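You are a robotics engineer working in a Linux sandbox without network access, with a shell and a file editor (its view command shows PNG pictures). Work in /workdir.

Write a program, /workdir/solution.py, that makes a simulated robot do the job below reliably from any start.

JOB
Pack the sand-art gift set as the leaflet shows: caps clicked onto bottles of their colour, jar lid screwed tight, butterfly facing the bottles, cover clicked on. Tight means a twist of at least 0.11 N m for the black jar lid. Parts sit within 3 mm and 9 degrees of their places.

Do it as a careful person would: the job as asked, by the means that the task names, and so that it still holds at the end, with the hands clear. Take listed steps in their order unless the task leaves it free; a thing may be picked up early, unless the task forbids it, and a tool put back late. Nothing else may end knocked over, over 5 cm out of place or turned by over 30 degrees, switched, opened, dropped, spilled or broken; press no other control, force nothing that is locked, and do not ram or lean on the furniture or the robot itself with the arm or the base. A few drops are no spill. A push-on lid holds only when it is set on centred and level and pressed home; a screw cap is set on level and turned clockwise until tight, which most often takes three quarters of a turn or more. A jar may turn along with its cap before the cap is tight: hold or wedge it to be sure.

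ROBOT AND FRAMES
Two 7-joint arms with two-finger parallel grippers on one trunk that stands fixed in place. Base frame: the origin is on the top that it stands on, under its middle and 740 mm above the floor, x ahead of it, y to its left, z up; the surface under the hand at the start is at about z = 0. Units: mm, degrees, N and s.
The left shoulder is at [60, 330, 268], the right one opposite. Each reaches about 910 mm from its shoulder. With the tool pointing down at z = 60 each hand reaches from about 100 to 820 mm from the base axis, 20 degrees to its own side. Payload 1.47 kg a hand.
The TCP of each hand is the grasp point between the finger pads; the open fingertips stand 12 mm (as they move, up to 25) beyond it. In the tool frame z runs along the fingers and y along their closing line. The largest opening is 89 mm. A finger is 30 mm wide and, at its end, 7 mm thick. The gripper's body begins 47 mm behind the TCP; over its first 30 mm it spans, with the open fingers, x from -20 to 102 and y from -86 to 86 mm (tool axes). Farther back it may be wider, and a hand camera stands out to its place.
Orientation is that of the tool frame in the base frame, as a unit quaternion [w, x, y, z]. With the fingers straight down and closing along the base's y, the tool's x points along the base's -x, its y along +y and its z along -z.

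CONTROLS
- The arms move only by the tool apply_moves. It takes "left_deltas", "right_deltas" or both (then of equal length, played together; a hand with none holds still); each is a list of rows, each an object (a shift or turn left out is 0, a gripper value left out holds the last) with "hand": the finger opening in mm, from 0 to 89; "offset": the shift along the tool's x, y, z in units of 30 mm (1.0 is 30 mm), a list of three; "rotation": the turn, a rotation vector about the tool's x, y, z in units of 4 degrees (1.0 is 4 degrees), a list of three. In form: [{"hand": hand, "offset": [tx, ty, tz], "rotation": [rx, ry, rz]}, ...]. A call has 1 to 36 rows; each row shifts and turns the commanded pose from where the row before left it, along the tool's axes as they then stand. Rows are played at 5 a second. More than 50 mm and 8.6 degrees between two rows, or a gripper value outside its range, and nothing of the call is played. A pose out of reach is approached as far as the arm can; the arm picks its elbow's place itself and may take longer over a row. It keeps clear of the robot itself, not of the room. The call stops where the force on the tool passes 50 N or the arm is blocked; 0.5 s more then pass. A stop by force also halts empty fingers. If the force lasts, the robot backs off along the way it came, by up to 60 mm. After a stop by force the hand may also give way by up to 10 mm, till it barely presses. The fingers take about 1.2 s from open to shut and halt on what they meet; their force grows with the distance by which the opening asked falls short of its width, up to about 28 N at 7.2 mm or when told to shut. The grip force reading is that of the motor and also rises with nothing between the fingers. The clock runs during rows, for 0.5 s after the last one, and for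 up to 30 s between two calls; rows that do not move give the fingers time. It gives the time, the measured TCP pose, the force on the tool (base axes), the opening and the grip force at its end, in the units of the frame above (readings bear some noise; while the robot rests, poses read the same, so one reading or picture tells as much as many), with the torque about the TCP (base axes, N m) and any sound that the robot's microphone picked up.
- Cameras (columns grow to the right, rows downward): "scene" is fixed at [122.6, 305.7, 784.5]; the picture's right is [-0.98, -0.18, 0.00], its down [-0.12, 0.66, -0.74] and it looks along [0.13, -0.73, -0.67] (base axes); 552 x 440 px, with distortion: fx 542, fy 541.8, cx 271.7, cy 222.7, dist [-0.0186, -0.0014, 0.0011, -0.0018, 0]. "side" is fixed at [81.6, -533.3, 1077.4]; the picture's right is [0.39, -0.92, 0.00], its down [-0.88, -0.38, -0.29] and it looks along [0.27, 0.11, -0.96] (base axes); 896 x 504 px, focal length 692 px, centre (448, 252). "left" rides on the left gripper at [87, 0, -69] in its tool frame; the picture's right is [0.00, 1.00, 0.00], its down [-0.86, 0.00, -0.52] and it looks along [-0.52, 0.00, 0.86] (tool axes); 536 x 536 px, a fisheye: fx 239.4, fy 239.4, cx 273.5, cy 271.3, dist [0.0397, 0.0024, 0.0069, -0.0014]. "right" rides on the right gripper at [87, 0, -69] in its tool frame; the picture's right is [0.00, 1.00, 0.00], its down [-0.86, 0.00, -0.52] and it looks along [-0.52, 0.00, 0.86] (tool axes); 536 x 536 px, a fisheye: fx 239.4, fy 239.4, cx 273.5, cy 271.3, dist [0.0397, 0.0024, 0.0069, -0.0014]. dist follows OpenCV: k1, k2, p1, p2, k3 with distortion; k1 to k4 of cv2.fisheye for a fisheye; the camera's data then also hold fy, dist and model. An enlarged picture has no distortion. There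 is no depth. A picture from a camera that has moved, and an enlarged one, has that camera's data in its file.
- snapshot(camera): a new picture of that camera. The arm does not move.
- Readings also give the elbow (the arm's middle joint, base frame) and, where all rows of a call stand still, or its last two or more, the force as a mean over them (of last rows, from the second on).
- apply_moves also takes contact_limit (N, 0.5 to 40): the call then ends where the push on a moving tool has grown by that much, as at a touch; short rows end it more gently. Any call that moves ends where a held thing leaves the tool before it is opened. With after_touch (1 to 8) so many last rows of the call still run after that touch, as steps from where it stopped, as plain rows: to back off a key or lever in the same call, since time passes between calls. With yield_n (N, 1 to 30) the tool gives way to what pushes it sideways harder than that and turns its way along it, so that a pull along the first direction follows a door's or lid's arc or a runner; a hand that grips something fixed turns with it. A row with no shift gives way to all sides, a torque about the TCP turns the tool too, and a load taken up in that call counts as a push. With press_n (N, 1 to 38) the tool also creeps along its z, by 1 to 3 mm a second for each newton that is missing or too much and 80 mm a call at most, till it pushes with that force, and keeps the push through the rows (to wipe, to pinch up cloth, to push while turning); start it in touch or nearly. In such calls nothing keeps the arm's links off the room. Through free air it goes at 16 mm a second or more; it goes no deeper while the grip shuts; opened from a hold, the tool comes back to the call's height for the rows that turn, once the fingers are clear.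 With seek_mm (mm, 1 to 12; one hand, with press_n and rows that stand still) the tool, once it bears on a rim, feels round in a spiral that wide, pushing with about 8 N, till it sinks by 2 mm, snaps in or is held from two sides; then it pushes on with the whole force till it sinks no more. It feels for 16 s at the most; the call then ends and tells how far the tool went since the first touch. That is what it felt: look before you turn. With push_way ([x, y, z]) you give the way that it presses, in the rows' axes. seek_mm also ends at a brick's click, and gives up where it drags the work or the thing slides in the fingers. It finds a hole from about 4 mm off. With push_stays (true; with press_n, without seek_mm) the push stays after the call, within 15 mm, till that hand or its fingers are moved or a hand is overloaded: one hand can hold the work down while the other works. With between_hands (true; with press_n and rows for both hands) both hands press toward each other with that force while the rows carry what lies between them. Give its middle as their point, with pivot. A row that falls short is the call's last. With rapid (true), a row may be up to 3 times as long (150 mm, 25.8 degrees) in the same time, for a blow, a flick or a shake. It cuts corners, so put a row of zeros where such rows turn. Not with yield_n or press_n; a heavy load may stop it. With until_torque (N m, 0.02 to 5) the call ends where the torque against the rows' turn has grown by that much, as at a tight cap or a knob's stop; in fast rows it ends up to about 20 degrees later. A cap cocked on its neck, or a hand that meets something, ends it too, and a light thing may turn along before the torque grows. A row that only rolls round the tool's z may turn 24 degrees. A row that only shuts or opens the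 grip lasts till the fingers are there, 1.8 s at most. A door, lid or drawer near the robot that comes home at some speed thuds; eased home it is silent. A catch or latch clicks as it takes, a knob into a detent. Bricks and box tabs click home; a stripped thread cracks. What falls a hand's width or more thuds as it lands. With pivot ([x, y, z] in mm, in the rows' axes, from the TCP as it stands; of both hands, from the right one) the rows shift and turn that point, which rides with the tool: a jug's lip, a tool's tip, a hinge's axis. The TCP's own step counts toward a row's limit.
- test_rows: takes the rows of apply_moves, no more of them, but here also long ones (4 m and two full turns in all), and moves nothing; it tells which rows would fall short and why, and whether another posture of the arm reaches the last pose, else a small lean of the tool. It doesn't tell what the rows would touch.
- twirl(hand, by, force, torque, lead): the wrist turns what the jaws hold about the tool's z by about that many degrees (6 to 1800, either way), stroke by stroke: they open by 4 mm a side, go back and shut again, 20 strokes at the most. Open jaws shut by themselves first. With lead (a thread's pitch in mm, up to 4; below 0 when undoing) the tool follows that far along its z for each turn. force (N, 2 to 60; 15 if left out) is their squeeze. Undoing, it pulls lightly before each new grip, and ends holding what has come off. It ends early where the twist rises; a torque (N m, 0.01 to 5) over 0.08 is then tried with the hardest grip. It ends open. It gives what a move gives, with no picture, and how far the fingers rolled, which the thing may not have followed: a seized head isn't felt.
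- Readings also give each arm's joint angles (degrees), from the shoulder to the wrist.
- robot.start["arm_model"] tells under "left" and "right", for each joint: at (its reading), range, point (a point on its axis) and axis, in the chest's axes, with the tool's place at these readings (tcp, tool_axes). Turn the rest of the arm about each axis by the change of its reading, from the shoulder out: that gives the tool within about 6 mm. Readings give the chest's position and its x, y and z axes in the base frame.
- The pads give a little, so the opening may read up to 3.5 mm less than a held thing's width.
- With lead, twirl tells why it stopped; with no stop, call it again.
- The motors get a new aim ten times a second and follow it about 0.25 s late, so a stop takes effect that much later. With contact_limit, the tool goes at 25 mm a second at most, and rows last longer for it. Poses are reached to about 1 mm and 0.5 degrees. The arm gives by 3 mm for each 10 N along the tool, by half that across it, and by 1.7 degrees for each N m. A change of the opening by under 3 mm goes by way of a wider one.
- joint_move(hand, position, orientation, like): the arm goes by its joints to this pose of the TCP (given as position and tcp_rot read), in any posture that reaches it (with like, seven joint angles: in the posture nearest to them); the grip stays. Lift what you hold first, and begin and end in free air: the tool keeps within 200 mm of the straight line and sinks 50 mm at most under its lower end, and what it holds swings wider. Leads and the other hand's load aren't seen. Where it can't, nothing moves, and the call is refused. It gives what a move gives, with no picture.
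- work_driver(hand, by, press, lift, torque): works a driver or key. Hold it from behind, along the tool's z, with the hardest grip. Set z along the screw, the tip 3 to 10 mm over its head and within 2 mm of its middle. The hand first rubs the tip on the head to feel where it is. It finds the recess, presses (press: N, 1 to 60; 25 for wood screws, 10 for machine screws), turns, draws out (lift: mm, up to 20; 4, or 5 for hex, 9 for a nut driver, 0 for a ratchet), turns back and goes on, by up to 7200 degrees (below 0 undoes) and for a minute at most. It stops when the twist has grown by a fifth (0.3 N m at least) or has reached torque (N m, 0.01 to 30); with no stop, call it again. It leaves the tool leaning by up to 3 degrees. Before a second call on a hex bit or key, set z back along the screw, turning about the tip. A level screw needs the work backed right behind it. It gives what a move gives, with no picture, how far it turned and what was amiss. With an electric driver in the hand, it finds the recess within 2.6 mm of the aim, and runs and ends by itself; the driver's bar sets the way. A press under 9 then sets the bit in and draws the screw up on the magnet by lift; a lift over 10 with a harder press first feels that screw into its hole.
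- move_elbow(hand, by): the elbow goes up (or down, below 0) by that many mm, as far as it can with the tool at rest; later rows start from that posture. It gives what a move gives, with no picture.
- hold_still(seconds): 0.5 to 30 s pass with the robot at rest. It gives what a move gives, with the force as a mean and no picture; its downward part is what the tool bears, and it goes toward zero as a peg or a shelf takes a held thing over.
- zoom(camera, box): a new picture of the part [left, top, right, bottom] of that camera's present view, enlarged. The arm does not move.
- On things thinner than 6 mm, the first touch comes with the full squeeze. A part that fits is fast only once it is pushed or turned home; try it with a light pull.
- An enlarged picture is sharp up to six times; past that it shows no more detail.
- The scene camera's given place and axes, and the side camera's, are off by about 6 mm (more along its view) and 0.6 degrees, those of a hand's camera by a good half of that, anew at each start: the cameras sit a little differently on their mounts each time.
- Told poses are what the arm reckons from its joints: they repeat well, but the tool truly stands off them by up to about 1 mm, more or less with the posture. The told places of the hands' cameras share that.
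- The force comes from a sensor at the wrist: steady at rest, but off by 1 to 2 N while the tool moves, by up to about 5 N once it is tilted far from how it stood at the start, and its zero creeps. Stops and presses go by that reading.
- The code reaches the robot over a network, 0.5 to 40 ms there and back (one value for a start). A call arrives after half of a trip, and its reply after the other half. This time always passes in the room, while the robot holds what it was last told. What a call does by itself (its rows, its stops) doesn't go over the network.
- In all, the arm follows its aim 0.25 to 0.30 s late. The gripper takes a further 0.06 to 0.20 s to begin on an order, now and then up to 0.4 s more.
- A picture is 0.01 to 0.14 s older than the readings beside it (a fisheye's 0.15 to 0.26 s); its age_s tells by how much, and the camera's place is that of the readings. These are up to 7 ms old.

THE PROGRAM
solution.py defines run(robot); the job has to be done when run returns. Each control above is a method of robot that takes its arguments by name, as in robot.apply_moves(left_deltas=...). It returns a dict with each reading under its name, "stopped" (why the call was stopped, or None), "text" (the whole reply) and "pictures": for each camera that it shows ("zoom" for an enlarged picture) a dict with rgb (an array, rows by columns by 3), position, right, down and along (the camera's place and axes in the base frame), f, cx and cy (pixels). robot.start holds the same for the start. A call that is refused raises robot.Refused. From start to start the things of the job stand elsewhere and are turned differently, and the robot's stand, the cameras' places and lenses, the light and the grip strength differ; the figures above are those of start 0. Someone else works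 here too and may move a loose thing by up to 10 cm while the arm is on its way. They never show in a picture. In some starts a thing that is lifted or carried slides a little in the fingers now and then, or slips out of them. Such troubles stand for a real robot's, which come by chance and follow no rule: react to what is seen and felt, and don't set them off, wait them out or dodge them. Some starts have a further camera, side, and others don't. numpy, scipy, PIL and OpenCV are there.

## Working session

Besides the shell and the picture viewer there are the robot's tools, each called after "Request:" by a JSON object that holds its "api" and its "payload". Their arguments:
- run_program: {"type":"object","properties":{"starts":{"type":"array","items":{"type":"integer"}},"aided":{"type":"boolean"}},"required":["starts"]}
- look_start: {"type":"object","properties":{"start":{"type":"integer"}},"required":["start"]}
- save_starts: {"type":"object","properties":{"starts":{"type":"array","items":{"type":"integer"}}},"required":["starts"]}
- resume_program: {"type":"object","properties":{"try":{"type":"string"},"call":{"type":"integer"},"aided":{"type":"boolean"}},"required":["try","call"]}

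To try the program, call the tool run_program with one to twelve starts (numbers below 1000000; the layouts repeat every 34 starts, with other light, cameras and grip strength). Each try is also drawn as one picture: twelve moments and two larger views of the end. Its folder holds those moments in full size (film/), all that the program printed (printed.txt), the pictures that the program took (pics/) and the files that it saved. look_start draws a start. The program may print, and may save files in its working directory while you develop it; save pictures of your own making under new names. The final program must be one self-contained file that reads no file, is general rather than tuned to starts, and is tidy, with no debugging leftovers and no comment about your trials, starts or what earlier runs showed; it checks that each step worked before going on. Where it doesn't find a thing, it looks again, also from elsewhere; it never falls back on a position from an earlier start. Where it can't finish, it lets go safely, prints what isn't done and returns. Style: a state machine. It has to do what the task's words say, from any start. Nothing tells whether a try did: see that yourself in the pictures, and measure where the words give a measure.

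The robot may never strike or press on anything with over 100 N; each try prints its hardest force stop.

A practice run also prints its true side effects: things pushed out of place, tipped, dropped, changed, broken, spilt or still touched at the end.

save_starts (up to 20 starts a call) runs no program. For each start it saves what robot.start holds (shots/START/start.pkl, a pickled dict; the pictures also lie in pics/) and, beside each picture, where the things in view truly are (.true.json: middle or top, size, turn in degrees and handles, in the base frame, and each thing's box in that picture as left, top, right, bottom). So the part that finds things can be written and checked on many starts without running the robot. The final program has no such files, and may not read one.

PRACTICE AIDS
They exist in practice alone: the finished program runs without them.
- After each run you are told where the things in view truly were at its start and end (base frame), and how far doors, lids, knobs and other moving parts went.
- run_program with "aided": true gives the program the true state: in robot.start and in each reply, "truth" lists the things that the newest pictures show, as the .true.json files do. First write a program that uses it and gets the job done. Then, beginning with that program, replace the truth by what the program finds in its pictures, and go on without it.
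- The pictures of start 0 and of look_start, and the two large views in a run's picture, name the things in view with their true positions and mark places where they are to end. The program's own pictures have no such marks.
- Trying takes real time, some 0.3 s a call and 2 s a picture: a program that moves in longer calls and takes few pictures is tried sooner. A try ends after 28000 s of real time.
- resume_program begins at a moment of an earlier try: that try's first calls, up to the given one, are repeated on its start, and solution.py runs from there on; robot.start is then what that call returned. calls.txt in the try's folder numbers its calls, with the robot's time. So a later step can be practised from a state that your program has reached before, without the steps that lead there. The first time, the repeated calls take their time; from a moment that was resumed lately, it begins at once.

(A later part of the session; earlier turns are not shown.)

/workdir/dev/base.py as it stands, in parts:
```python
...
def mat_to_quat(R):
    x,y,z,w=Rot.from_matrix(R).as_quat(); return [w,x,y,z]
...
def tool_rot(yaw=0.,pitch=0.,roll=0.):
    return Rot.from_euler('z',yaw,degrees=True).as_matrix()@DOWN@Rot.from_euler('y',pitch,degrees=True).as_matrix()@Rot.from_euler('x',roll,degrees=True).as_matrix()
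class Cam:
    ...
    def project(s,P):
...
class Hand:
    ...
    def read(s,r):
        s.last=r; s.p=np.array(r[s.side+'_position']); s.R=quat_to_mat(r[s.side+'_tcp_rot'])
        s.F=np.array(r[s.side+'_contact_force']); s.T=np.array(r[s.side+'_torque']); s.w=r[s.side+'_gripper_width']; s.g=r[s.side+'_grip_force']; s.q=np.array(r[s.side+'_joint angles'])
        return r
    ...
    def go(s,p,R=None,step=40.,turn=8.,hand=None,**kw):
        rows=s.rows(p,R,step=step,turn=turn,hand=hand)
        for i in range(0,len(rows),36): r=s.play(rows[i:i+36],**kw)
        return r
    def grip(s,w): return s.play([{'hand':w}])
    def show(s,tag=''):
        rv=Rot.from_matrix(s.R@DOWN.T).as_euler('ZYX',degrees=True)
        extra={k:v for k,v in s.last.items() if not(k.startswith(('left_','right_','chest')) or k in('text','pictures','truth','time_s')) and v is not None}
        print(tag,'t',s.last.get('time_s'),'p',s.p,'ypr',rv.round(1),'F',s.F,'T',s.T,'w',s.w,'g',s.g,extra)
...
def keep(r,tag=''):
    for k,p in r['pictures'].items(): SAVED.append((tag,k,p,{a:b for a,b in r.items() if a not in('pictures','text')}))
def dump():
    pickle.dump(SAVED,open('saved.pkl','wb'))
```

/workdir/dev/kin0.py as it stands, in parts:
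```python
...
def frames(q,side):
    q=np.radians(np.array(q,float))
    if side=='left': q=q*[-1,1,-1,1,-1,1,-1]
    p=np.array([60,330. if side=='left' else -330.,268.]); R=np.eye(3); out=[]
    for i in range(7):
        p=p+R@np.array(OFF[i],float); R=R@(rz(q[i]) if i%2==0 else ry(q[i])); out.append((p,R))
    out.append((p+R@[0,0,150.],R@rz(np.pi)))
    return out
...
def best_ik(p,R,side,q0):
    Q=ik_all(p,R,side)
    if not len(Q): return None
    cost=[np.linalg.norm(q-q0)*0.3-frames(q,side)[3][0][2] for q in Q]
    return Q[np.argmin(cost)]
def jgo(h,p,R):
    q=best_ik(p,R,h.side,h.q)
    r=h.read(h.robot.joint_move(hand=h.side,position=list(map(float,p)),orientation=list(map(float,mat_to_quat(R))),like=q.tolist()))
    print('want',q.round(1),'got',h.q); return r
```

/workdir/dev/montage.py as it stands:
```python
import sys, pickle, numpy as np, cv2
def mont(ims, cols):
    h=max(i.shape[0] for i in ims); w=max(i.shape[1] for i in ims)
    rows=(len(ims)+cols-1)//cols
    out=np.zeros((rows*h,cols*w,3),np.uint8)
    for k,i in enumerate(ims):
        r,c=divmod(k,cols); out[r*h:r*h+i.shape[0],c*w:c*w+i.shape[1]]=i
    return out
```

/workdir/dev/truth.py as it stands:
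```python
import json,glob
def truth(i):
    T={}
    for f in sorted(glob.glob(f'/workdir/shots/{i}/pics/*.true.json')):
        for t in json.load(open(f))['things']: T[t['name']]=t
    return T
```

View /workdir/view/a.png

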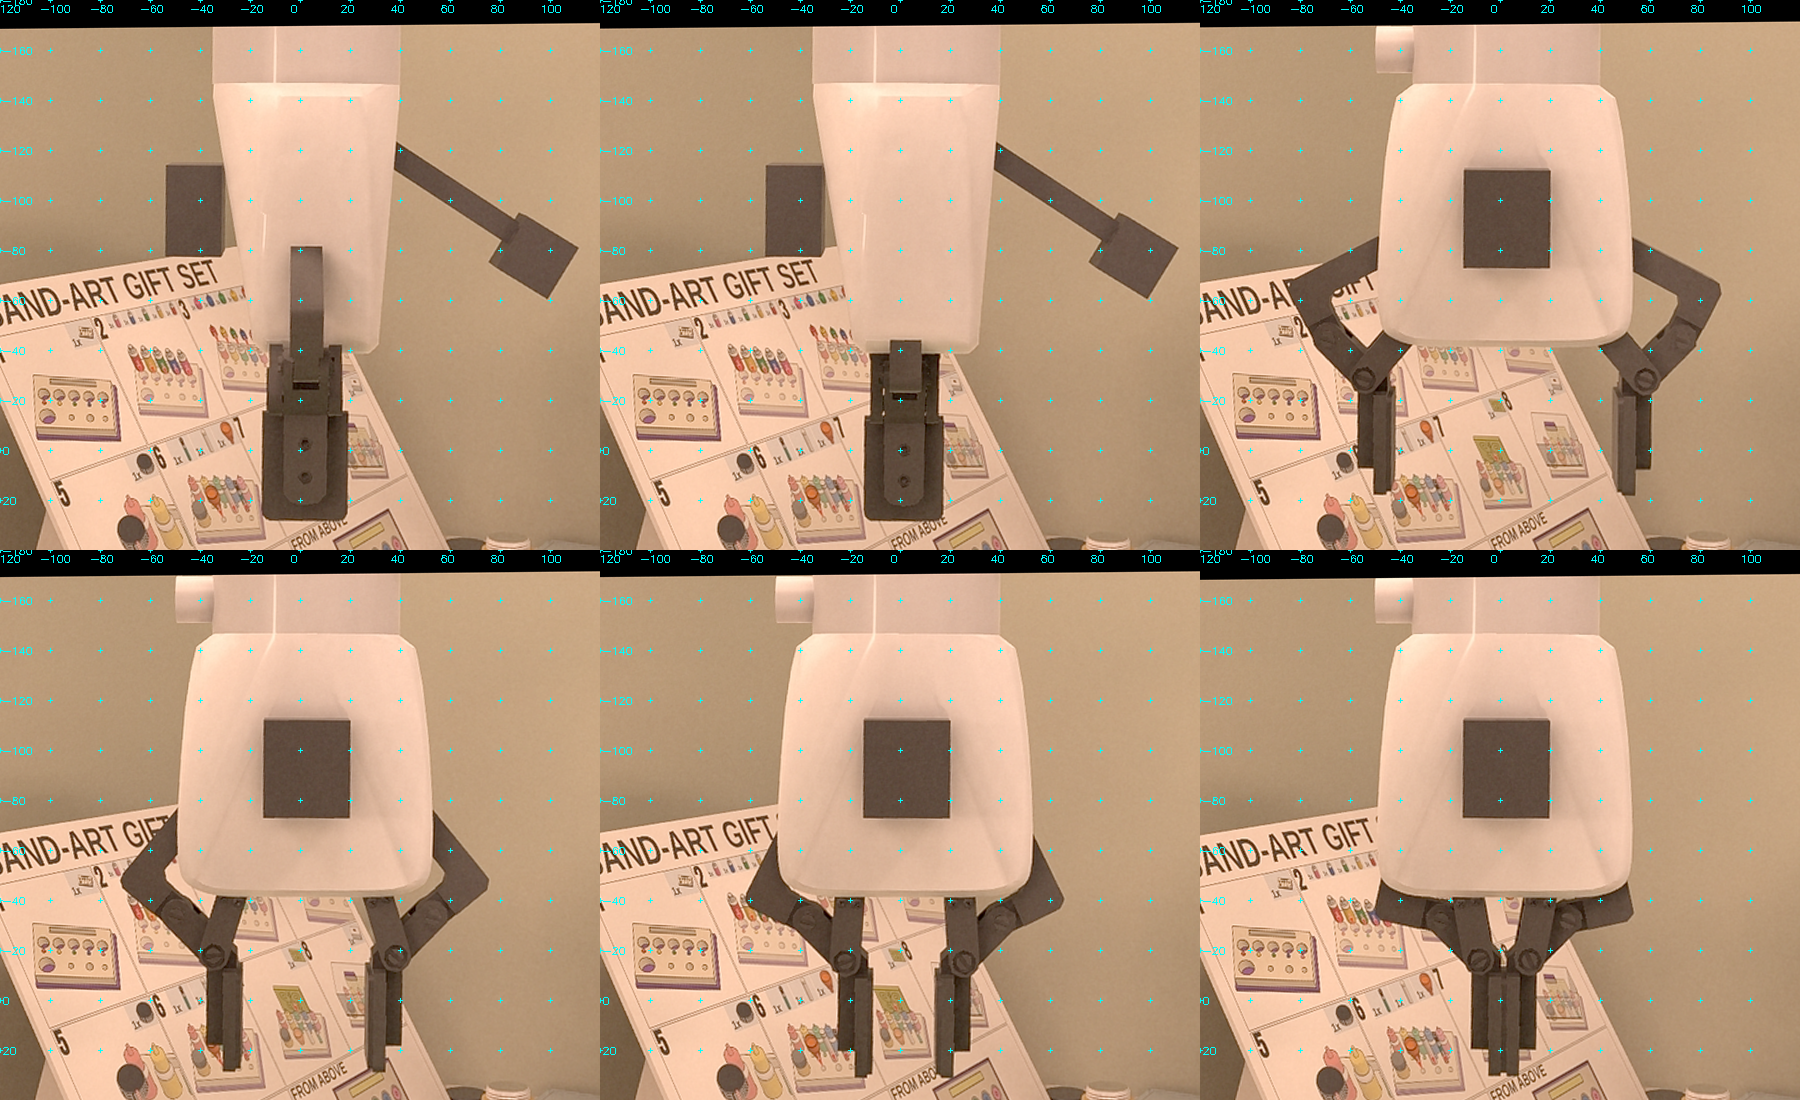

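```bash
cd /workdir; cat > dev/e3.py <<'E'
import sys; sys.path.insert(0,'/workdir/dev')
from base import *
from kin0 import *
def qgo(h,q):
    p,R=frames(q,h.side)[-1]
    r=h.read(h.robot.joint_move(hand=h.side,position=list(map(float,p)),orientation=list(map(float,mat_to_quat(R))),like=list(map(float,q))))
    print('want',q,'got',h.q); return r
def look_rot(cam_pos,target):
    a=np.array(target,float)-cam_pos; a/=np.linalg.norm(a)
    r=np.cross(a,[0,0,1]); r/=np.linalg.norm(r); d=np.cross(a,r)
    C=np.array([[0,1,0],[-0.857,0,-0.516],[-0.516,0,0.857]]).T
    R=np.array([r,d,a]).T@C.T; u,_,v=np.linalg.svd(R); R=u@v
    return cam_pos-R@[87,0,-69],R
def run(robot):
    h=Hand(robot,'right'); l=Hand(robot,'left')
    p,R=look_rot(np.array([250,330.,520]),[200,-330,420]); 
    p,R=look_rot(np.array([420,250.,520]),[200,-330,420]); jgo(l,p,R); l.show()
    for q in ([-20,0,0,90,0,90,0],[-20,0,0,90,0,0,0],[70,0,0,10,0,0,0],[160,0,0,10,0,0,0],[-20,0,0,10,0,0,0],[-20,0,0,90,90,90,0]):
        try: r0=qgo(h,q)
        except robot.Refused as e: print(e); continue
        r=robot.zoom(camera='left',box=[90,20,450,400]); r.update({k:v for k,v in r0.items() if k!='pictures'}); keep(r,'a')
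    jgo(l,[450,350,350],tool_rot(0))
    h.grip(0)
    jgo(h,[400,-600,200],tool_rot(90,-40)); h.show()
    h.go([400,-700,150]); h.show()
    h.go([400,-790,150],step=5,contact_limit=3); h.show('wall'); print(h.p+h.R@[-15,0,24.5],h.p+h.R@[15,0,24.5])
    h.go([400,-600,200])
    for xy in ([310,-540],[415,-400],[120,-570]):
        jgo(h,xy+[150],tool_rot(0)); h.go(xy+[75]); h.go(xy+[15],step=3,contact_limit=2); h.show('touch'); h.go(xy+[150])
    dump()
E
cp dev/e3.py solution.py
```

```text
(no output)
```

Request:
{"api": "run_program", "payload": {"starts": [23]}}

```text
start 23: the program crashed; ended at 0 s after 0 calls; force stops 0; side effects: none; picture: runs/007_start23/film.png
truly, at the start (base frame, mm): red sand bottle middle [425.0, -583.0, 39.0], turned 39.0 degrees; yellow sand bottle middle [347.0, -691.0, 39.0], turned -69.0 degrees; green sand bottle middle [489.0, -567.0, 39.0], turned -154.0 degrees; blue sand bottle middle [571.0, -652.0, 27.0], turned -115.0 degrees; pink sand bottle middle [216.0, -641.0, 39.0], turned 40.0 degrees; glitter jar middle [484.0, -645.0, 33.0], turned 158.0 degrees; orange funnel middle [193.0, -300.0, 22.0], turned 9.0 degrees; stick tube middle [163.0, -483.0, 34.0], turned -124.0 degrees; teal brush middle [271.0, -425.0, 47.0], turned -90.0 degrees; butterfly card pack middle [271.0, -155.0, 51.0], turned -90.0 degrees; red nozzle cap middle [541.0, -702.0, 13.0], turned -35.0 degrees; yellow nozzle cap middle [185.0, -586.0, 13.0], turned 93.0 degrees; green nozzle cap middle [221.0, -513.0, 25.0], turned -24.0 degrees; blue nozzle cap middle [173.0, -378.0, 13.0], turned -63.0 degrees; pink nozzle cap middle [277.0, -596.0, 25.0], turned 155.0 degrees; black jar lid middle [102.0, -669.0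, 6.0], turned -176.0 degrees
truly, at the end (base frame, mm): red sand bottle middle [425.0, -583.0, 39.0], turned 39.0 degrees; yellow sand bottle middle [347.0, -691.0, 39.0], turned -69.0 degrees; green sand bottle middle [489.0, -567.0, 39.0], turned -154.0 degrees; blue sand bottle middle [571.0, -652.0, 27.0], turned -115.0 degrees; pink sand bottle middle [216.0, -641.0, 39.0], turned 40.0 degrees; glitter jar middle [484.0, -645.0, 33.0], turned 158.0 degrees; orange funnel middle [193.0, -300.0, 22.0], turned 9.0 degrees; stick tube middle [163.0, -483.0, 34.0], turned -124.0 degrees; teal brush middle [271.0, -425.0, 47.0], turned -90.0 degrees; butterfly card pack middle [271.0, -155.0, 51.0], turned -90.0 degrees; red nozzle cap middle [541.0, -702.0, 13.0], turned -35.0 degrees; yellow nozzle cap middle [185.0, -586.0, 13.0], turned 93.0 degrees; green nozzle cap middle [221.0, -513.0, 25.0], turned -24.0 degrees; blue nozzle cap middle [173.0, -378.0, 13.0], turned -63.0 degrees; pink nozzle cap middle [277.0, -596.0, 25.0], turned 155.0 degrees; black jar lid middle [102.0, -669.0, 6.0], turned -176.0 degrees
Traceback (most recent call last):
  File "solution.py", line 17, in run
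    p,R=look_rot(np.array([420,250.,520]),[200,-330,420]); jgo(l,p,R); l.show()
                                                           ~~~^^^^^^^
  File "/workdir/dev/kin0.py", line 44, in jgo
    r=h.read(h.robot.joint_move(hand=h.side,position=list(map(float,p)),orientation=list(map(float,mat_to_quat(R))),like=q.tolist()))
                                                                                                   ^^^^^^^^^^^
NameError: name 'mat_to_quat' is not defined
```

```bash
cd /workdir; d=$(ls -d runs/* | tail -1); head -c 1200 $d/printed.txt
```

```text
Traceback (most recent call last):
  File "solution.py", line 17, in run
    p,R=look_rot(np.array([420,250.,520]),[200,-330,420]); jgo(l,p,R); l.show()
                                                           ~~~^^^^^^^
  File "/workdir/dev/kin0.py", line 44, in jgo
    r=h.read(h.robot.joint_move(hand=h.side,position=list(map(float,p)),orientation=list(map(float,mat_to_quat(R))),like=q.tolist()))
                                                                                                   ^^^^^^^^^^^
NameError: name 'mat_to_quat' is not defined
```

```bash
cd /workdir; sed -i '1a from base import *' dev/kin0.py
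```

```text
(no output)
```

Request:
{"api": "run_program", "payload": {"starts": [23], "aided": true}}

```text
start 23: the program crashed; ended at 0 s after 1 calls; force stops 0; side effects: none; picture: runs/008_start23/film.png
truly, at the start (base frame, mm): red sand bottle middle [425.0, -583.0, 39.0], turned 39.0 degrees; yellow sand bottle middle [347.0, -691.0, 39.0], turned -69.0 degrees; green sand bottle middle [489.0, -567.0, 39.0], turned -154.0 degrees; blue sand bottle middle [571.0, -652.0, 27.0], turned -115.0 degrees; pink sand bottle middle [216.0, -641.0, 39.0], turned 40.0 degrees; glitter jar middle [484.0, -645.0, 33.0], turned 158.0 degrees; orange funnel middle [193.0, -300.0, 22.0], turned 9.0 degrees; stick tube middle [163.0, -483.0, 34.0], turned -124.0 degrees; teal brush middle [271.0, -425.0, 47.0], turned -90.0 degrees; butterfly card pack middle [271.0, -155.0, 51.0], turned -90.0 degrees; red nozzle cap middle [541.0, -702.0, 13.0], turned -35.0 degrees; yellow nozzle cap middle [185.0, -586.0, 13.0], turned 93.0 degrees; green nozzle cap middle [221.0, -513.0, 25.0], turned -24.0 degrees; blue nozzle cap middle [173.0, -378.0, 13.0], turned -63.0 degrees; pink nozzle cap middle [277.0, -596.0, 25.0], turned 155.0 degrees; black jar lid middle [102.0, -669.0, 6.0], turned -176.0 degrees
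truly, at the end (base frame, mm): red sand bottle middle [425.0, -583.0, 39.0], turned 39.0 degrees; yellow sand bottle middle [347.0, -691.0, 39.0], turned -69.0 degrees; green sand bottle middle [489.0, -567.0, 39.0], turned -154.0 degrees; blue sand bottle middle [571.0, -652.0, 27.0], turned -115.0 degrees; pink sand bottle middle [216.0, -641.0, 39.0], turned 40.0 degrees; glitter jar middle [484.0, -645.0, 33.0], turned 158.0 degrees; orange funnel middle [193.0, -300.0, 22.0], turned 9.0 degrees; stick tube middle [163.0, -483.0, 34.0], turned -124.0 degrees; teal brush middle [271.0, -425.0, 47.0], turned -90.0 degrees; butterfly card pack middle [271.0, -155.0, 51.0], turned -90.0 degrees; red nozzle cap middle [541.0, -702.0, 13.0], turned -35.0 degrees; yellow nozzle cap middle [185.0, -586.0, 13.0], turned 93.0 degrees; green nozzle cap middle [221.0, -513.0, 25.0], turned -24.0 degrees; blue nozzle cap middle [173.0, -378.0, 13.0], turned -63.0 degrees; pink nozzle cap middle [277.0, -596.0, 25.0], turned 155.0 degrees; black jar lid middle [102.0, -669.0, 6.0], turned -176.0 degrees
Traceback (most recent call last):
  File "solution.py", line 17, in run
    p,R=look_rot(np.array([420,250.,520]),[200,-330,420]); jgo(l,p,R); l.show()
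                                                           ~~~^^^^^^^
  File "/workdir/dev/kin0.py", line 45, in jgo
    r=h.read(h.robot.joint_move(hand=h.side,position=list(map(float,p)),orientation=list(map(float,mat_to_quat(R))),like=q.tolist()))
             ~~~~~~~~~~~~~~~~~~^^^^^^^^^^^^^^^^^^^^^^^^^^^^^^^^^^^^^^^^^^^^^^^^^^^^^^^^^^^^^^^^^^^^^^^^^^^^^^^^^^^^^^^^^^^^^^^^^^^^^
Refused: it found no way there; nothing moved
```

```bash
cd /workdir; d=$(ls -d runs/* | tail -1); head -c 1200 $d/printed.txt
```

```text
Traceback (most recent call last):
  File "solution.py", line 17, in run
    p,R=look_rot(np.array([420,250.,520]),[200,-330,420]); jgo(l,p,R); l.show()
                                                           ~~~^^^^^^^
  File "/workdir/dev/kin0.py", line 45, in jgo
    r=h.read(h.robot.joint_move(hand=h.side,position=list(map(float,p)),orientation=list(map(float,mat_to_quat(R))),like=q.tolist()))
             ~~~~~~~~~~~~~~~~~~^^^^^^^^^^^^^^^^^^^^^^^^^^^^^^^^^^^^^^^^^^^^^^^^^^^^^^^^^^^^^^^^^^^^^^^^^^^^^^^^^^^^^^^^^^^^^^^^^^^^^
Refused: it found no way there; nothing moved
```

```bash
cd /workdir; cat >> dev/kin0.py <<'E'
def qgo(h,q,hop=60):
    q=np.array(q,float); q0=h.q.copy(); n=int(np.ceil(np.abs(q-q0).max()/hop+1e-6))
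    for k in range(1,n+1):
        qk=q0+(q-q0)*k/n; p,R=frames(qk,h.side)[-1]
        r=h.read(h.robot.joint_move(hand=h.side,position=list(map(float,p)),orientation=list(map(float,mat_to_quat(R))),like=list(map(float,qk))))
    print('want',q.round(1),'got',h.q,r['time_s']); return r
def jgo(h,p,R): return qgo(h,best_ik(p,R,h.side,h.q))
E
python3 - <<'E'
s=open('/workdir/dev/e3.py').read()
a=s.index('def qgo'); b=s.index('def look_rot')
open('/workdir/dev/e3.py','w').write(s[:a]+s[b:])
E
cp dev/e3.py solution.py
```

```text
(no output)
```

Request:
{"api": "run_program", "payload": {"starts": [23], "aided": true}}

```text
start 23: the program crashed; ended at 2 s after 2 calls; force stops 0; side effects: none; picture: runs/009_start23/film.png
truly, at the start (base frame, mm): red sand bottle middle [425.0, -583.0, 39.0], turned 39.0 degrees; yellow sand bottle middle [347.0, -691.0, 39.0], turned -69.0 degrees; green sand bottle middle [489.0, -567.0, 39.0], turned -154.0 degrees; blue sand bottle middle [571.0, -652.0, 27.0], turned -115.0 degrees; pink sand bottle middle [216.0, -641.0, 39.0], turned 40.0 degrees; glitter jar middle [484.0, -645.0, 33.0], turned 158.0 degrees; orange funnel middle [193.0, -300.0, 22.0], turned 9.0 degrees; stick tube middle [163.0, -483.0, 34.0], turned -124.0 degrees; teal brush middle [271.0, -425.0, 47.0], turned -90.0 degrees; butterfly card pack middle [271.0, -155.0, 51.0], turned -90.0 degrees; red nozzle cap middle [541.0, -702.0, 13.0], turned -35.0 degrees; yellow nozzle cap middle [185.0, -586.0, 13.0], turned 93.0 degrees; green nozzle cap middle [221.0, -513.0, 25.0], turned -24.0 degrees; blue nozzle cap middle [173.0, -378.0, 13.0], turned -63.0 degrees; pink nozzle cap middle [277.0, -596.0, 25.0], turned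 155.0 degrees; black jar lid middle [102.0, -669.0, 6.0], turned -176.0 degrees
truly, at the end (base frame, mm): red sand bottle middle [425.0, -583.0, 39.0], turned 39.0 degrees; yellow sand bottle middle [347.0, -691.0, 39.0], turned -69.0 degrees; green sand bottle middle [489.0, -567.0, 39.0], turned -154.0 degrees; blue sand bottle middle [571.0, -652.0, 27.0], turned -115.0 degrees; pink sand bottle middle [216.0, -641.0, 39.0], turned 40.0 degrees; glitter jar middle [484.0, -645.0, 33.0], turned 158.0 degrees; orange funnel middle [193.0, -300.0, 22.0], turned 9.0 degrees; stick tube middle [163.0, -483.0, 34.0], turned -124.0 degrees; teal brush middle [271.0, -425.0, 47.0], turned -90.0 degrees; butterfly card pack middle [271.0, -155.0, 51.0], turned -90.0 degrees; red nozzle cap middle [541.0, -702.0, 13.0], turned -35.0 degrees; yellow nozzle cap middle [185.0, -586.0, 13.0], turned 93.0 degrees; green nozzle cap middle [221.0, -513.0, 25.0], turned -24.0 degrees; blue nozzle cap middle [173.0, -378.0, 13.0], turned -63.0 degrees; pink nozzle cap middle [277.0, -596.0, 25.0], turned 155.0 degrees; black jar lid middle [102.0, -669.0, 6.0], turned -176.0 degrees
Traceback (most recent call last):
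  File "solution.py", line 13, in run
    p,R=look_rot(np.array([420,250.,520]),[200,-330,420]); jgo(l,p,R); l.show()
                                                           ~~~^^^^^^^
  File "/workdir/dev/kin0.py", line 53, in jgo
    def jgo(h,p,R): return qgo(h,best_ik(p,R,h.side,h.q))
                           ~~~^^^^^^^^^^^^^^^^^^^^^^^^^^^
  File "/workdir/dev/kin0.py", line 51, in qgo
    r=h.read(h.robot.joint_move(hand=h.side,position=list(map(float,p)),orientation=list(map(float,mat_to_quat(R))),like=list(map(float,qk))))
             ~~~~~~~~~~~~~~~~~~^^^^^^^^^^^^^^^^^^^^^^^^^^^^^^^^^^^^^^^^^^^^^^^^^^^^^^^^^^^^^^^^^^^^^^^^^^^^^^^^^^^^^^^^^^^^^^^^^^^^^^^^^^^^^^
Refused: it found no way there; nothing moved
```

```bash
cd /workdir; d=$(ls -d runs/* | tail -1); head -c 1200 $d/printed.txt
```

```text
Traceback (most recent call last):
  File "solution.py", line 13, in run
    p,R=look_rot(np.array([420,250.,520]),[200,-330,420]); jgo(l,p,R); l.show()
                                                           ~~~^^^^^^^
  File "/workdir/dev/kin0.py", line 53, in jgo
    def jgo(h,p,R): return qgo(h,best_ik(p,R,h.side,h.q))
                           ~~~^^^^^^^^^^^^^^^^^^^^^^^^^^^
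  File "/workdir/dev/kin0.py", line 51, in qgo
    r=h.read(h.robot.joint_move(hand=h.side,position=list(map(float,p)),orientation=list(map(float,mat_to_quat(R))),like=list(map(float,qk))))
             ~~~~~~~~~~~~~~~~~~^^^^^^^^^^^^^^^^^^^^^^^^^^^^^^^^^^^^^^^^^^^^^^^^^^^^^^^^^^^^^^^^^^^^^^^^^^^^^^^^^^^^^^^^^^^^^^^^^^^^^^^^^^^^^^
Refused: it found no way there; nothing moved
```

```bash
cd /workdir; sed -i 's/r=np.cross(a,\[0,0,1\])/r=np.cross(a,[0,0,-1])/; s/np.array(\[420,250.,520\])/np.array([420,120.,480])/; s/box=\[90,20,450,400\]/box=[80,40,460,420]/' dev/e3.py; cp dev/e3.py solution.py; python3 - <<'E'
import sys; sys.path.insert(0,'dev')
from e3 import *
p,R=look_rot(np.array([420,120.,480]),[200,-330,420])
q=best_ik(p,R,'left',np.array([33.4, 10.0, 7.7, 89.2, -1.4, 80.9, -138.7])); print(q,[f[0].round() for f in frames(q,'left')])
E
```

```text
[18.90366139 -8.98633412 -1.62431485 95.95098123 51.86534659 98.77850427
 87.        ] [array([ 60., 330., 268.]), array([ 60., 330., 268.]), array([ 17., 345., 557.]), array([ 66., 329., 566.]), array([389., 229., 661.]), array([389., 229., 661.]), array([425., 129., 598.]), array([373.,  23., 506.])]
```

Request:
{"api": "run_program", "payload": {"starts": [23], "aided": true}}

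```text
start 23: the program ran to its end; ended at 67 s after 46 calls; force stops 0; side effects: none; picture: runs/010_start23/film.png
truly, at the start (base frame, mm): red sand bottle middle [425.0, -583.0, 39.0], turned 39.0 degrees; yellow sand bottle middle [347.0, -691.0, 39.0], turned -69.0 degrees; green sand bottle middle [489.0, -567.0, 39.0], turned -154.0 degrees; blue sand bottle middle [571.0, -652.0, 27.0], turned -115.0 degrees; pink sand bottle middle [216.0, -641.0, 39.0], turned 40.0 degrees; glitter jar middle [484.0, -645.0, 33.0], turned 158.0 degrees; orange funnel middle [193.0, -300.0, 22.0], turned 9.0 degrees; stick tube middle [163.0, -483.0, 34.0], turned -124.0 degrees; teal brush middle [271.0, -425.0, 47.0], turned -90.0 degrees; butterfly card pack middle [271.0, -155.0, 51.0], turned -90.0 degrees; red nozzle cap middle [541.0, -702.0, 13.0], turned -35.0 degrees; yellow nozzle cap middle [185.0, -586.0, 13.0], turned 93.0 degrees; green nozzle cap middle [221.0, -513.0, 25.0], turned -24.0 degrees; blue nozzle cap middle [173.0, -378.0, 13.0], turned -63.0 degrees; pink nozzle cap middle [277.0, -596.0, 25.0], turned 155.0 degrees; black jar lid middle [102.0, -669.0, 6.0], turned -176.0 degrees
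truly, at the end (base frame, mm): red sand bottle middle [425.0, -583.0, 39.0], turned 39.0 degrees; yellow sand bottle middle [347.0, -691.0, 39.0], turned -69.0 degrees; green sand bottle middle [489.0, -567.0, 39.0], turned -154.0 degrees; blue sand bottle middle [571.0, -652.0, 27.0], turned -115.0 degrees; pink sand bottle middle [216.0, -641.0, 39.0], turned 40.0 degrees; glitter jar middle [484.0, -645.0, 33.0], turned 158.0 degrees; orange funnel middle [193.0, -300.0, 22.0], turned 9.0 degrees; stick tube middle [163.0, -483.0, 34.0], turned -124.0 degrees; teal brush middle [271.0, -425.0, 47.0], turned -90.0 degrees; butterfly card pack middle [271.0, -155.0, 51.0], turned -90.0 degrees; red nozzle cap middle [541.0, -702.0, 13.0], turned -35.0 degrees; yellow nozzle cap middle [185.0, -586.0, 13.0], turned 93.0 degrees; green nozzle cap middle [221.0, -513.0, 25.0], turned -24.0 degrees; blue nozzle cap middle [173.0, -378.0, 13.0], turned -63.0 degrees; pink nozzle cap middle [277.0, -596.0, 25.0], turned 155.0 degrees; black jar lid middle [102.0, -669.0, 6.0], turned -176.0 degrees
ts allow a turn about the tool's z of": [160.0, -200.0], 'the right wrist leant on something, up to 35 N': '', 'hardest press of base, trunk or arm so far': '60 N', 'stops so far': 4, 'stopped in row 3 (right hand)': 'the arm was blocked (hand on something outside); the commanded pose is now the measured one'}
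[ 489.00005498 -507.70259909  263.3991403 ] [ 499.48882391 -528.88076673  244.92020793]
want [-45.1 -22.    5.  152.2   2.5  49.7 138. ] got [-46.5 -22.1   6.4 152.5   3.2  49.5 137.5] 47.4
touch t 51.9 p [ 310.6 -540.2   36.4] ypr [-0.1 -0.1  0. ] F [-0.3  0.2  1. ] T [-0.02 -0.03 -0.01] w 0.0 g 19.3 {'stopped': "stopped in row 15 (right hand): the force on the tool changed by as much as was asked; the commanded pose now lies on the row's line, as far along as the tool got", "right joints allow a turn about the tool's z of": [30.0, -310.0], 'hardest press of base, trunk or arm so far': '60 N', 'stops so far': 5, 'stopped in row 15 (right hand)': "the force on the tool changed by as much as was asked; the commanded pose now lies on the row's line, as far along as the tool got"}
want [-25.7 -15.   14.3 145.8   4.9  48.9 165. ] got [-25.8 -15.   14.5 145.9   4.9  48.7 165.1] 54.5
touch t 57.5 p [ 415.1 -400.1   58.1] ypr [-0.1 -0.1  0. ] F [-0.2  0.   0.1] T [ 0.   -0.02 -0.01] w 0.0 g 17.0 {'stopped': "stopped in row 8 (right hand): the force on the tool changed by as much as was asked; the commanded pose now lies on the row's line, as far along as the tool got", "right joints allow a turn about the tool's z of": [0.0, -340.0], 'hardest press of base, trunk or arm so far': '60 N', 'stops so far': 5, 'stopped in row 8 (right hand)': "the force on the tool changed by as much as was asked; the commanded pose now lies on the row's line, as far along as the tool got"}
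want [-70.2 -42.2  -6.  165.4  -4.9  56.8 108. ] got [-70.4 -42.2  -5.7 165.5  -4.7  56.7 108. ] 60.6
touch t 66.0 p [ 120.7 -570.6   24.2] ypr [-0.1 -0.1  0. ] F [ 0.  -0.3  0.4] T [ 0.   -0.03  0.  ] w 0.0 g 17.0 {'stopped': "stopped in row 20 (right hand): the force on the tool changed by as much as was asked; the commanded pose now lies on the row's line, as far along as the tool got", "right joints allow a turn about the tool's z of": [90.0, -320.0], 'hardest press of base, trunk or arm so far': '60 N', 'stops so far': 5, 'stopped in row 20 (right hand)': "the force on the tool changed by as much as was asked; the commanded pose now lies on the row's line, as far along as the tool got"}
```

```bash
cd /workdir; d=$(ls -d runs/* | tail -1); head -c 1200 $d/printed.txt
```

```text
want [18.9 -9.  -1.6 96.  51.9 98.8 87. ] got [20.3 -8.8 -2.9 95.9 51.9 98.8 87. ] 7.5
 t 7.5 p [373.1  23.  506.1] ypr [-116.   -52.3   -0.3] F [-0.1  0.3 -0.5] T [-0.07  0.03  0.03] w 88.9 g 0.0 {}
want [-20.   0.   0.  90.   0.  90.   0.] got [-29.4   0.2   9.5  89.7  -0.1  90.2   0.1] 10.8
want [-20.   0.   0.  90.   0.   0.   0.] got [-27.3   0.1   7.4  89.9   1.3   0.1  -1.1] 14.1
want [70.  0.  0. 10.  0.  0.  0.] got [19.6 -0.1 49.8 10.   1.8  0.3 -1.2] 17.9
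want [160.   0.   0.  10.   0.   0.   0.] got [66.  -0.9 88.9  9.8 11.2  0.2 -6.1] 24.6
want [-20.   0.   0.  10.   0.   0.   0.] got [-20.2   0.1  -1.3  10.   -0.4  -0.1   1.5] 27.8
want [-20.   0.   0.  90.  90.  90.   0.] got [-17.5  -0.3  -2.3  90.5  90.   89.6   0. ] 31.1
want [-28.1 -18.3  20.8 114.1   6.5  83.1 171. ] got [-28.  -18.4  20.6 114.3   6.6  82.9 171. ] 34.3
want [-39.7  19.8 -14.1  99.3  26.8  95.9  30. ] got [-33.3  15.1 -12.9  97.8  40.6  94.6  22.9] 38.9
 t 38.9 p [ 491.9 -537.4  270.4] ypr [112.9 -38.5 -25.8] F [-1.4  1.4  0.4] T [-0.18 -0.13 -0.16] w 0.0 g 17.0 {'stopped': 'stopped (right hand): the arm was blocked; the commanded pose is now the measured one', 'the right wrist leant on something
```

```bash
cd /workdir; d=$(ls -d runs/* | tail -1); grep -n "leant" $d/printed.txt | cut -c1-420; python3 - <<'E'
import sys; sys.path.insert(0,'dev')
from tools import *
from kin0 import *
D=pickle.load(open('runs/010_start23/saved.pkl','rb'))
ims=[]
for k,(t,c,p,r) in enumerate(D):
    cam=Cam(p); im=cv2.resize(p['rgb'][:,:,::-1],None,fx=1.4,fy=1.4)
    F=frames(r['right_joint angles'],'right')
    for i,(o,R) in enumerate(F):
        for a,col in zip(range(3),[(0,0,255),(0,200,0),(255,0,0)]):
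            u=(cam.project(np.array([o,o+R[:,a]*50]))*1.4).astype(int)
            if i in(1,3,5,6,7): cv2.line(im,tuple(u[0]),tuple(u[1]),col,1)
    ims.append(im[::-1,::-1])
cv2.imwrite('view/a.png',mont(ims,3))
print([f[0].round() for f in frames([-39.7,19.8,-14.1,99.3,26.8,95.9,30],'right')])
E
```

```text
11: t 38.9 p [ 491.9 -537.4  270.4] ypr [112.9 -38.5 -25.8] F [-1.4  1.4  0.4] T [-0.18 -0.13 -0.16] w 0.0 g 17.0 {'stopped': 'stopped (right hand): the arm was blocked; the commanded pose is now the measured one', 'the right wrist leant on something, up to 19 N': '', 'stops so far': 1, 'stopped (right hand)': 'the arm was blocked; the commanded pose is now the measured one'}
12: t 39.7 p [ 490.5 -536.8  270.9] ypr [114.7 -38.  -26.6] F [-1.6  0.5  0.8] T [-0.14 -0.15 -0.18] w 0.0 g 16.8 {'stopped': 'stopped in row 2 (right hand): the arm was blocked (hand on something outside); the commanded pose is now the measured one', "right joints allow a turn about the tool's z of": [150.0, -200.0], 'the right wrist leant on something, up to 64 N': '', 'hardest press of base, trunk or arm so far': 
13:wall t 41.8 p [ 490.1 -535.3  271.3] ypr [116.3 -38.  -27.4] F [-1.7  0.3  0.8] T [-0.14 -0.16 -0.19] w 0.0 g 16.6 {'stopped': 'stopped in row 3 (right hand): the arm was blocked (hand on something outside); the commanded pose is now the measured one', "right joints allow a turn about the tool's z of": [160.0, -200.0], 'the right wrist leant on something, up to 35 N': '', 'hardest press of base, trunk or arm so fa
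[array([  60., -330.,  268.]), array([  60., -330.,  268.]), array([ 136., -393.,  544.]), array([ 165., -434.,  526.]), array([ 362., -708.,  431.]), array([ 362., -708.,  431.]), array([ 400., -696.,  315.]), array([ 400., -600.,  200.])]
```

View /workdir/view/a.png

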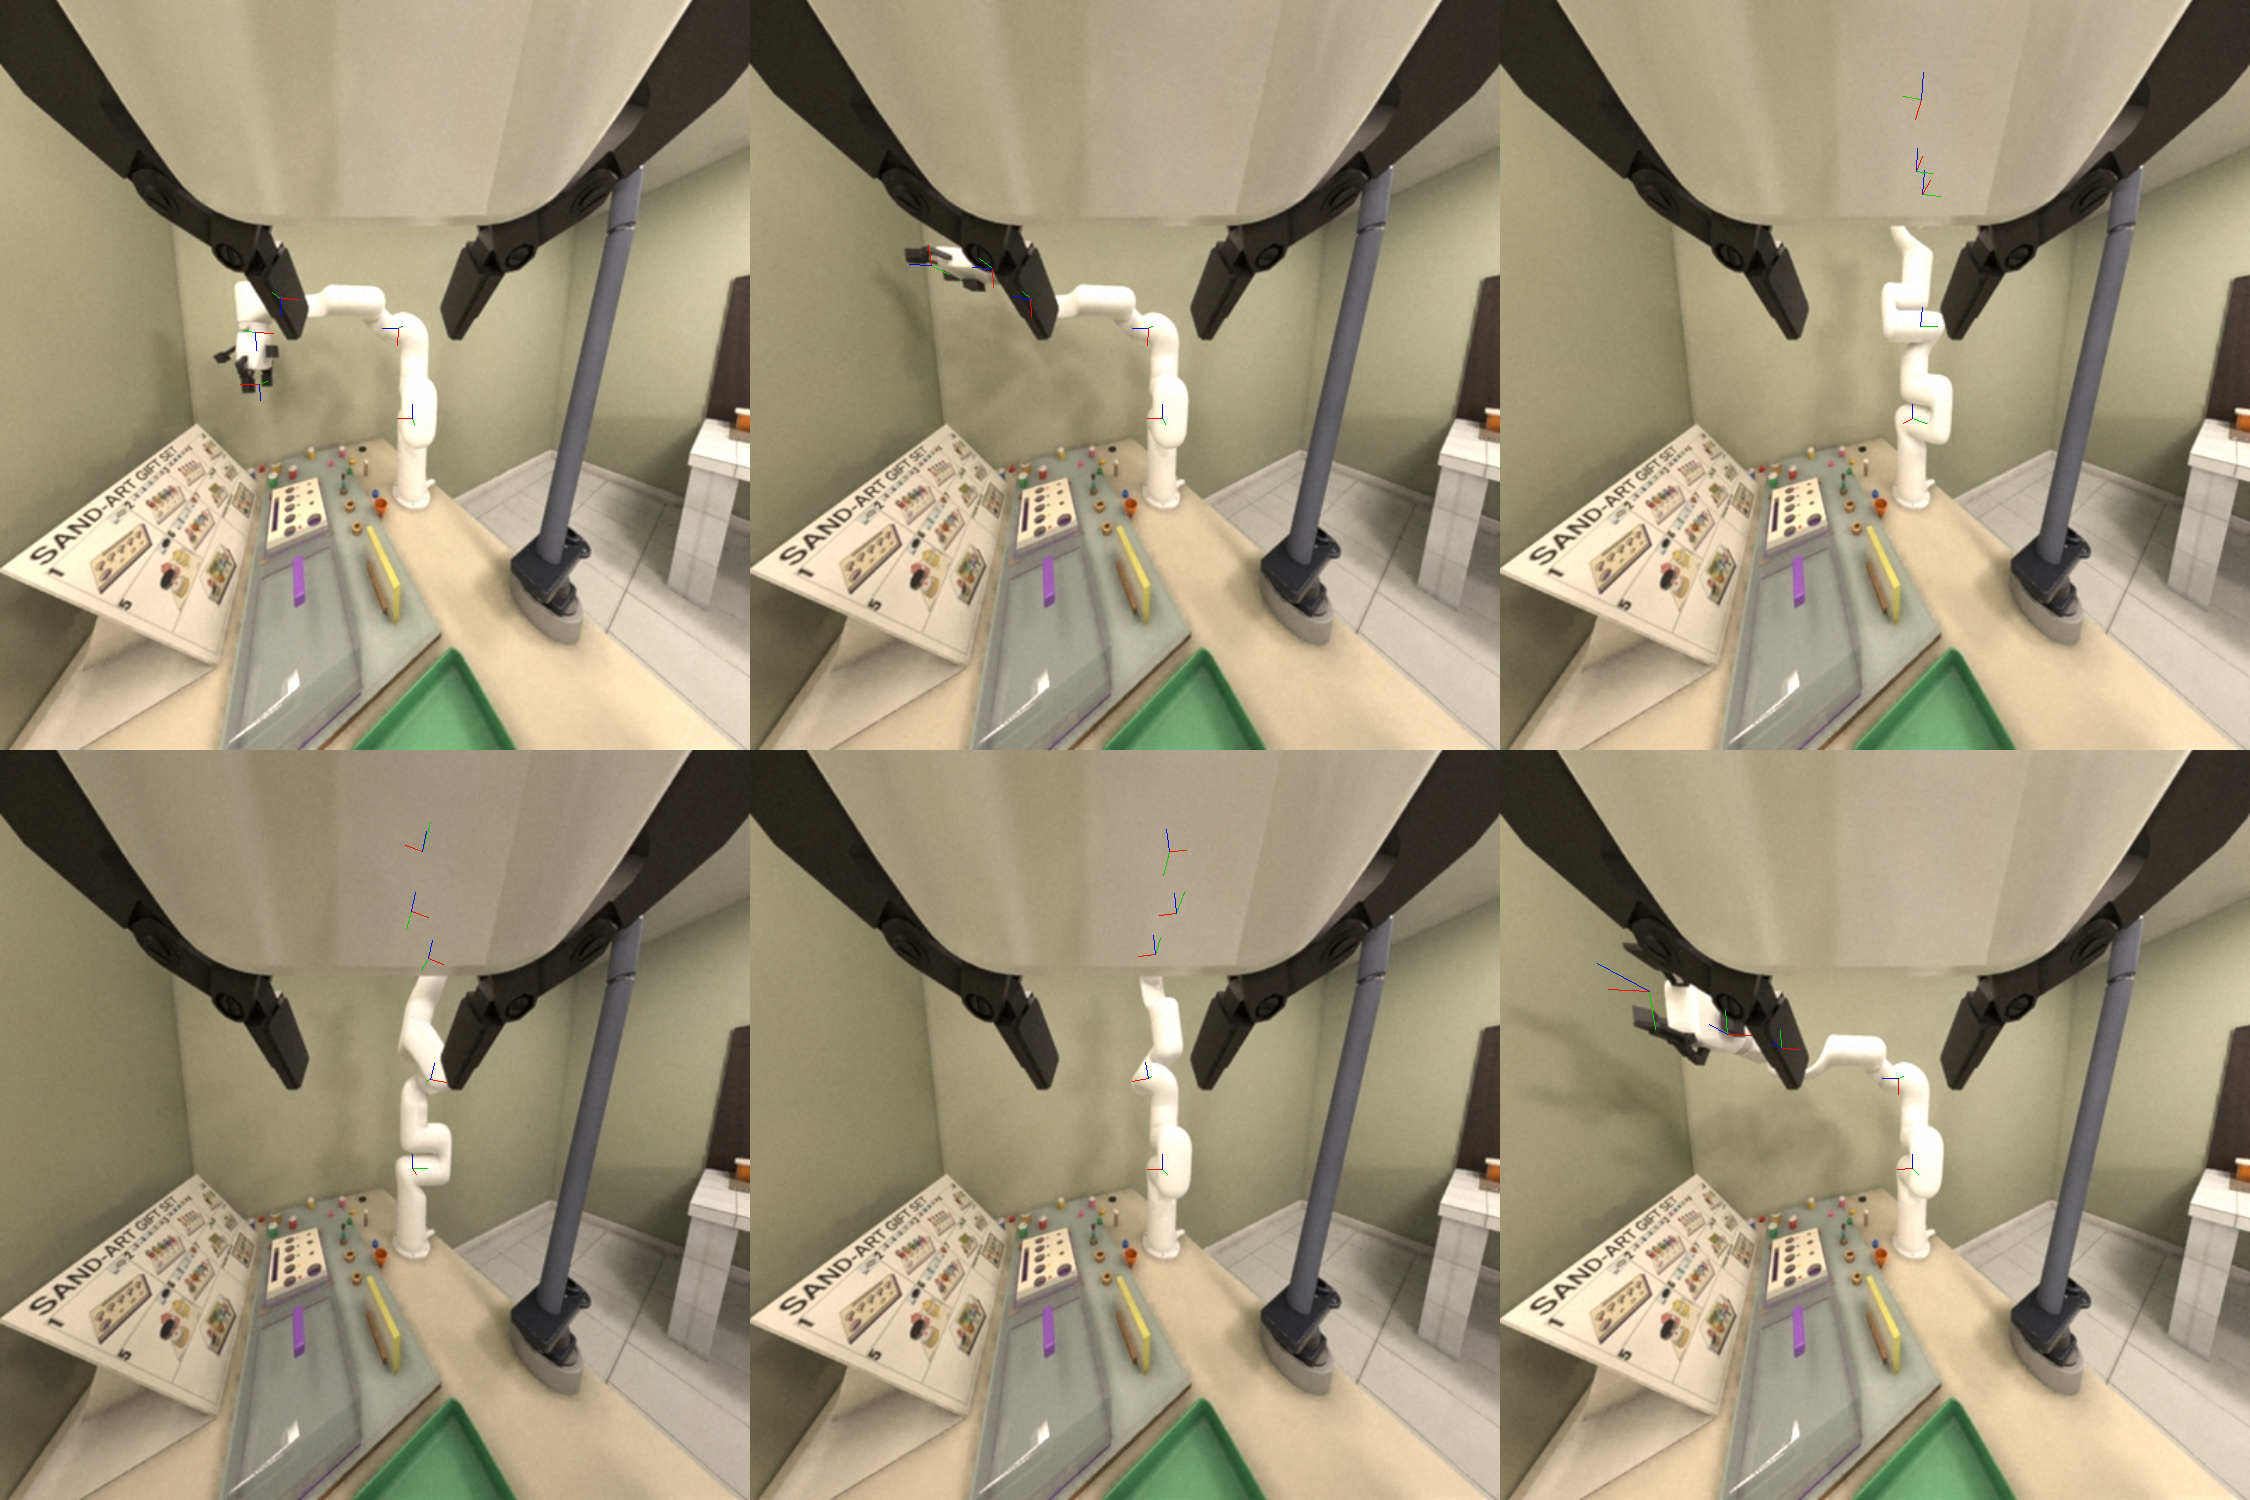

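```bash
cd /workdir; cat > dev/e4.py <<'E'
import sys; sys.path.insert(0,'/workdir/dev')
from e3 import *
def safe(q):
    F=frames(q,'right'); P=np.array([f[0] for f in F[2:]])
    if not(np.all(P[:,1]>-590) and np.all(P[:,1]<-120) and np.all(P[:,0]>-60) and np.all(P[:,0]<450) and np.all(P[:,2]>270) and np.all(P[:,2]<760)): return False
    for k in(6,7):
        for j in(1,2,3):
            if np.linalg.norm(F[k][0]-F[j][0])<260: return False
    return True
def run(robot):
    rng=np.random.default_rng(1)
    h=Hand(robot,'right'); l=Hand(robot,'left')
    jgo(h,[400,-450,330],tool_rot(0))
    for cp,tg in (([420,220.,420],[200,-330,700]),([560,60.,620],[200,-330,690])):
        p,R=look_rot(np.array(cp),tg); jgo(l,p,R)
        n=0
        while n<22:
            q=rng.uniform([-90,-50,-170,50,-170,-40,-170],[130,50,170,175,170,150,170])
            if np.abs(q-h.q).max()>130 or not all(safe(h.q+(q-h.q)*t) for t in np.linspace(.1,1,14)): continue
            try: qgo(h,q)
            except robot.Refused as e: continue
            n+=1
            r0=robot.hold_still(seconds=0.5)
            r=robot.zoom(camera='left',box=[130,50,410,300]); r.update({k:v for k,v in r0.items() if k!='pictures'}); keep(r,'a')
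    dump()
E
cp dev/e4.py solution.py; python3 - <<'E'
import sys; sys.path.insert(0,'dev')
from e4 import *
for cp,tg in (([420,220.,420],[200,-330,700]),([560,60.,620],[200,-330,690])):
    p,R=look_rot(np.array(cp),tg)
    q=best_ik(p,R,'left',np.array([33.4, 10.0, 7.7, 89.2, -1.4, 80.9, -138.7])); print(q,[f[0].round() for f in frames(q,'left')])
q=best_ik([400,-450,330],tool_rot(0),'right',np.array([-82.2, -35.9, -4.5, 128.9, -2.6, 86.9, 94.2])); print(q,safe(q))
E
```

```text
[-11.88376361  -7.92269434   0.65988944 112.94659482  74.19709516
 119.87921749  69.        ] [array([ 60., 330., 268.]), array([ 60., 330., 268.]), array([ 20., 322., 558.]), array([ 71., 332., 565.]), array([416., 400., 552.]), array([416., 400., 552.]), array([447., 287., 515.]), array([391., 148., 500.])]
Traceback (most recent call last):
  File "<stdin>", line 5, in <module>
  File "/workdir/dev/kin0.py", line 8, in frames
    if side=='left': q=q*[-1,1,-1,1,-1,1,-1]
                       ~^~~~~~~~~~~~~~~~~~~~
TypeError: can't multiply sequence by non-int of type 'numpy.float64'
```

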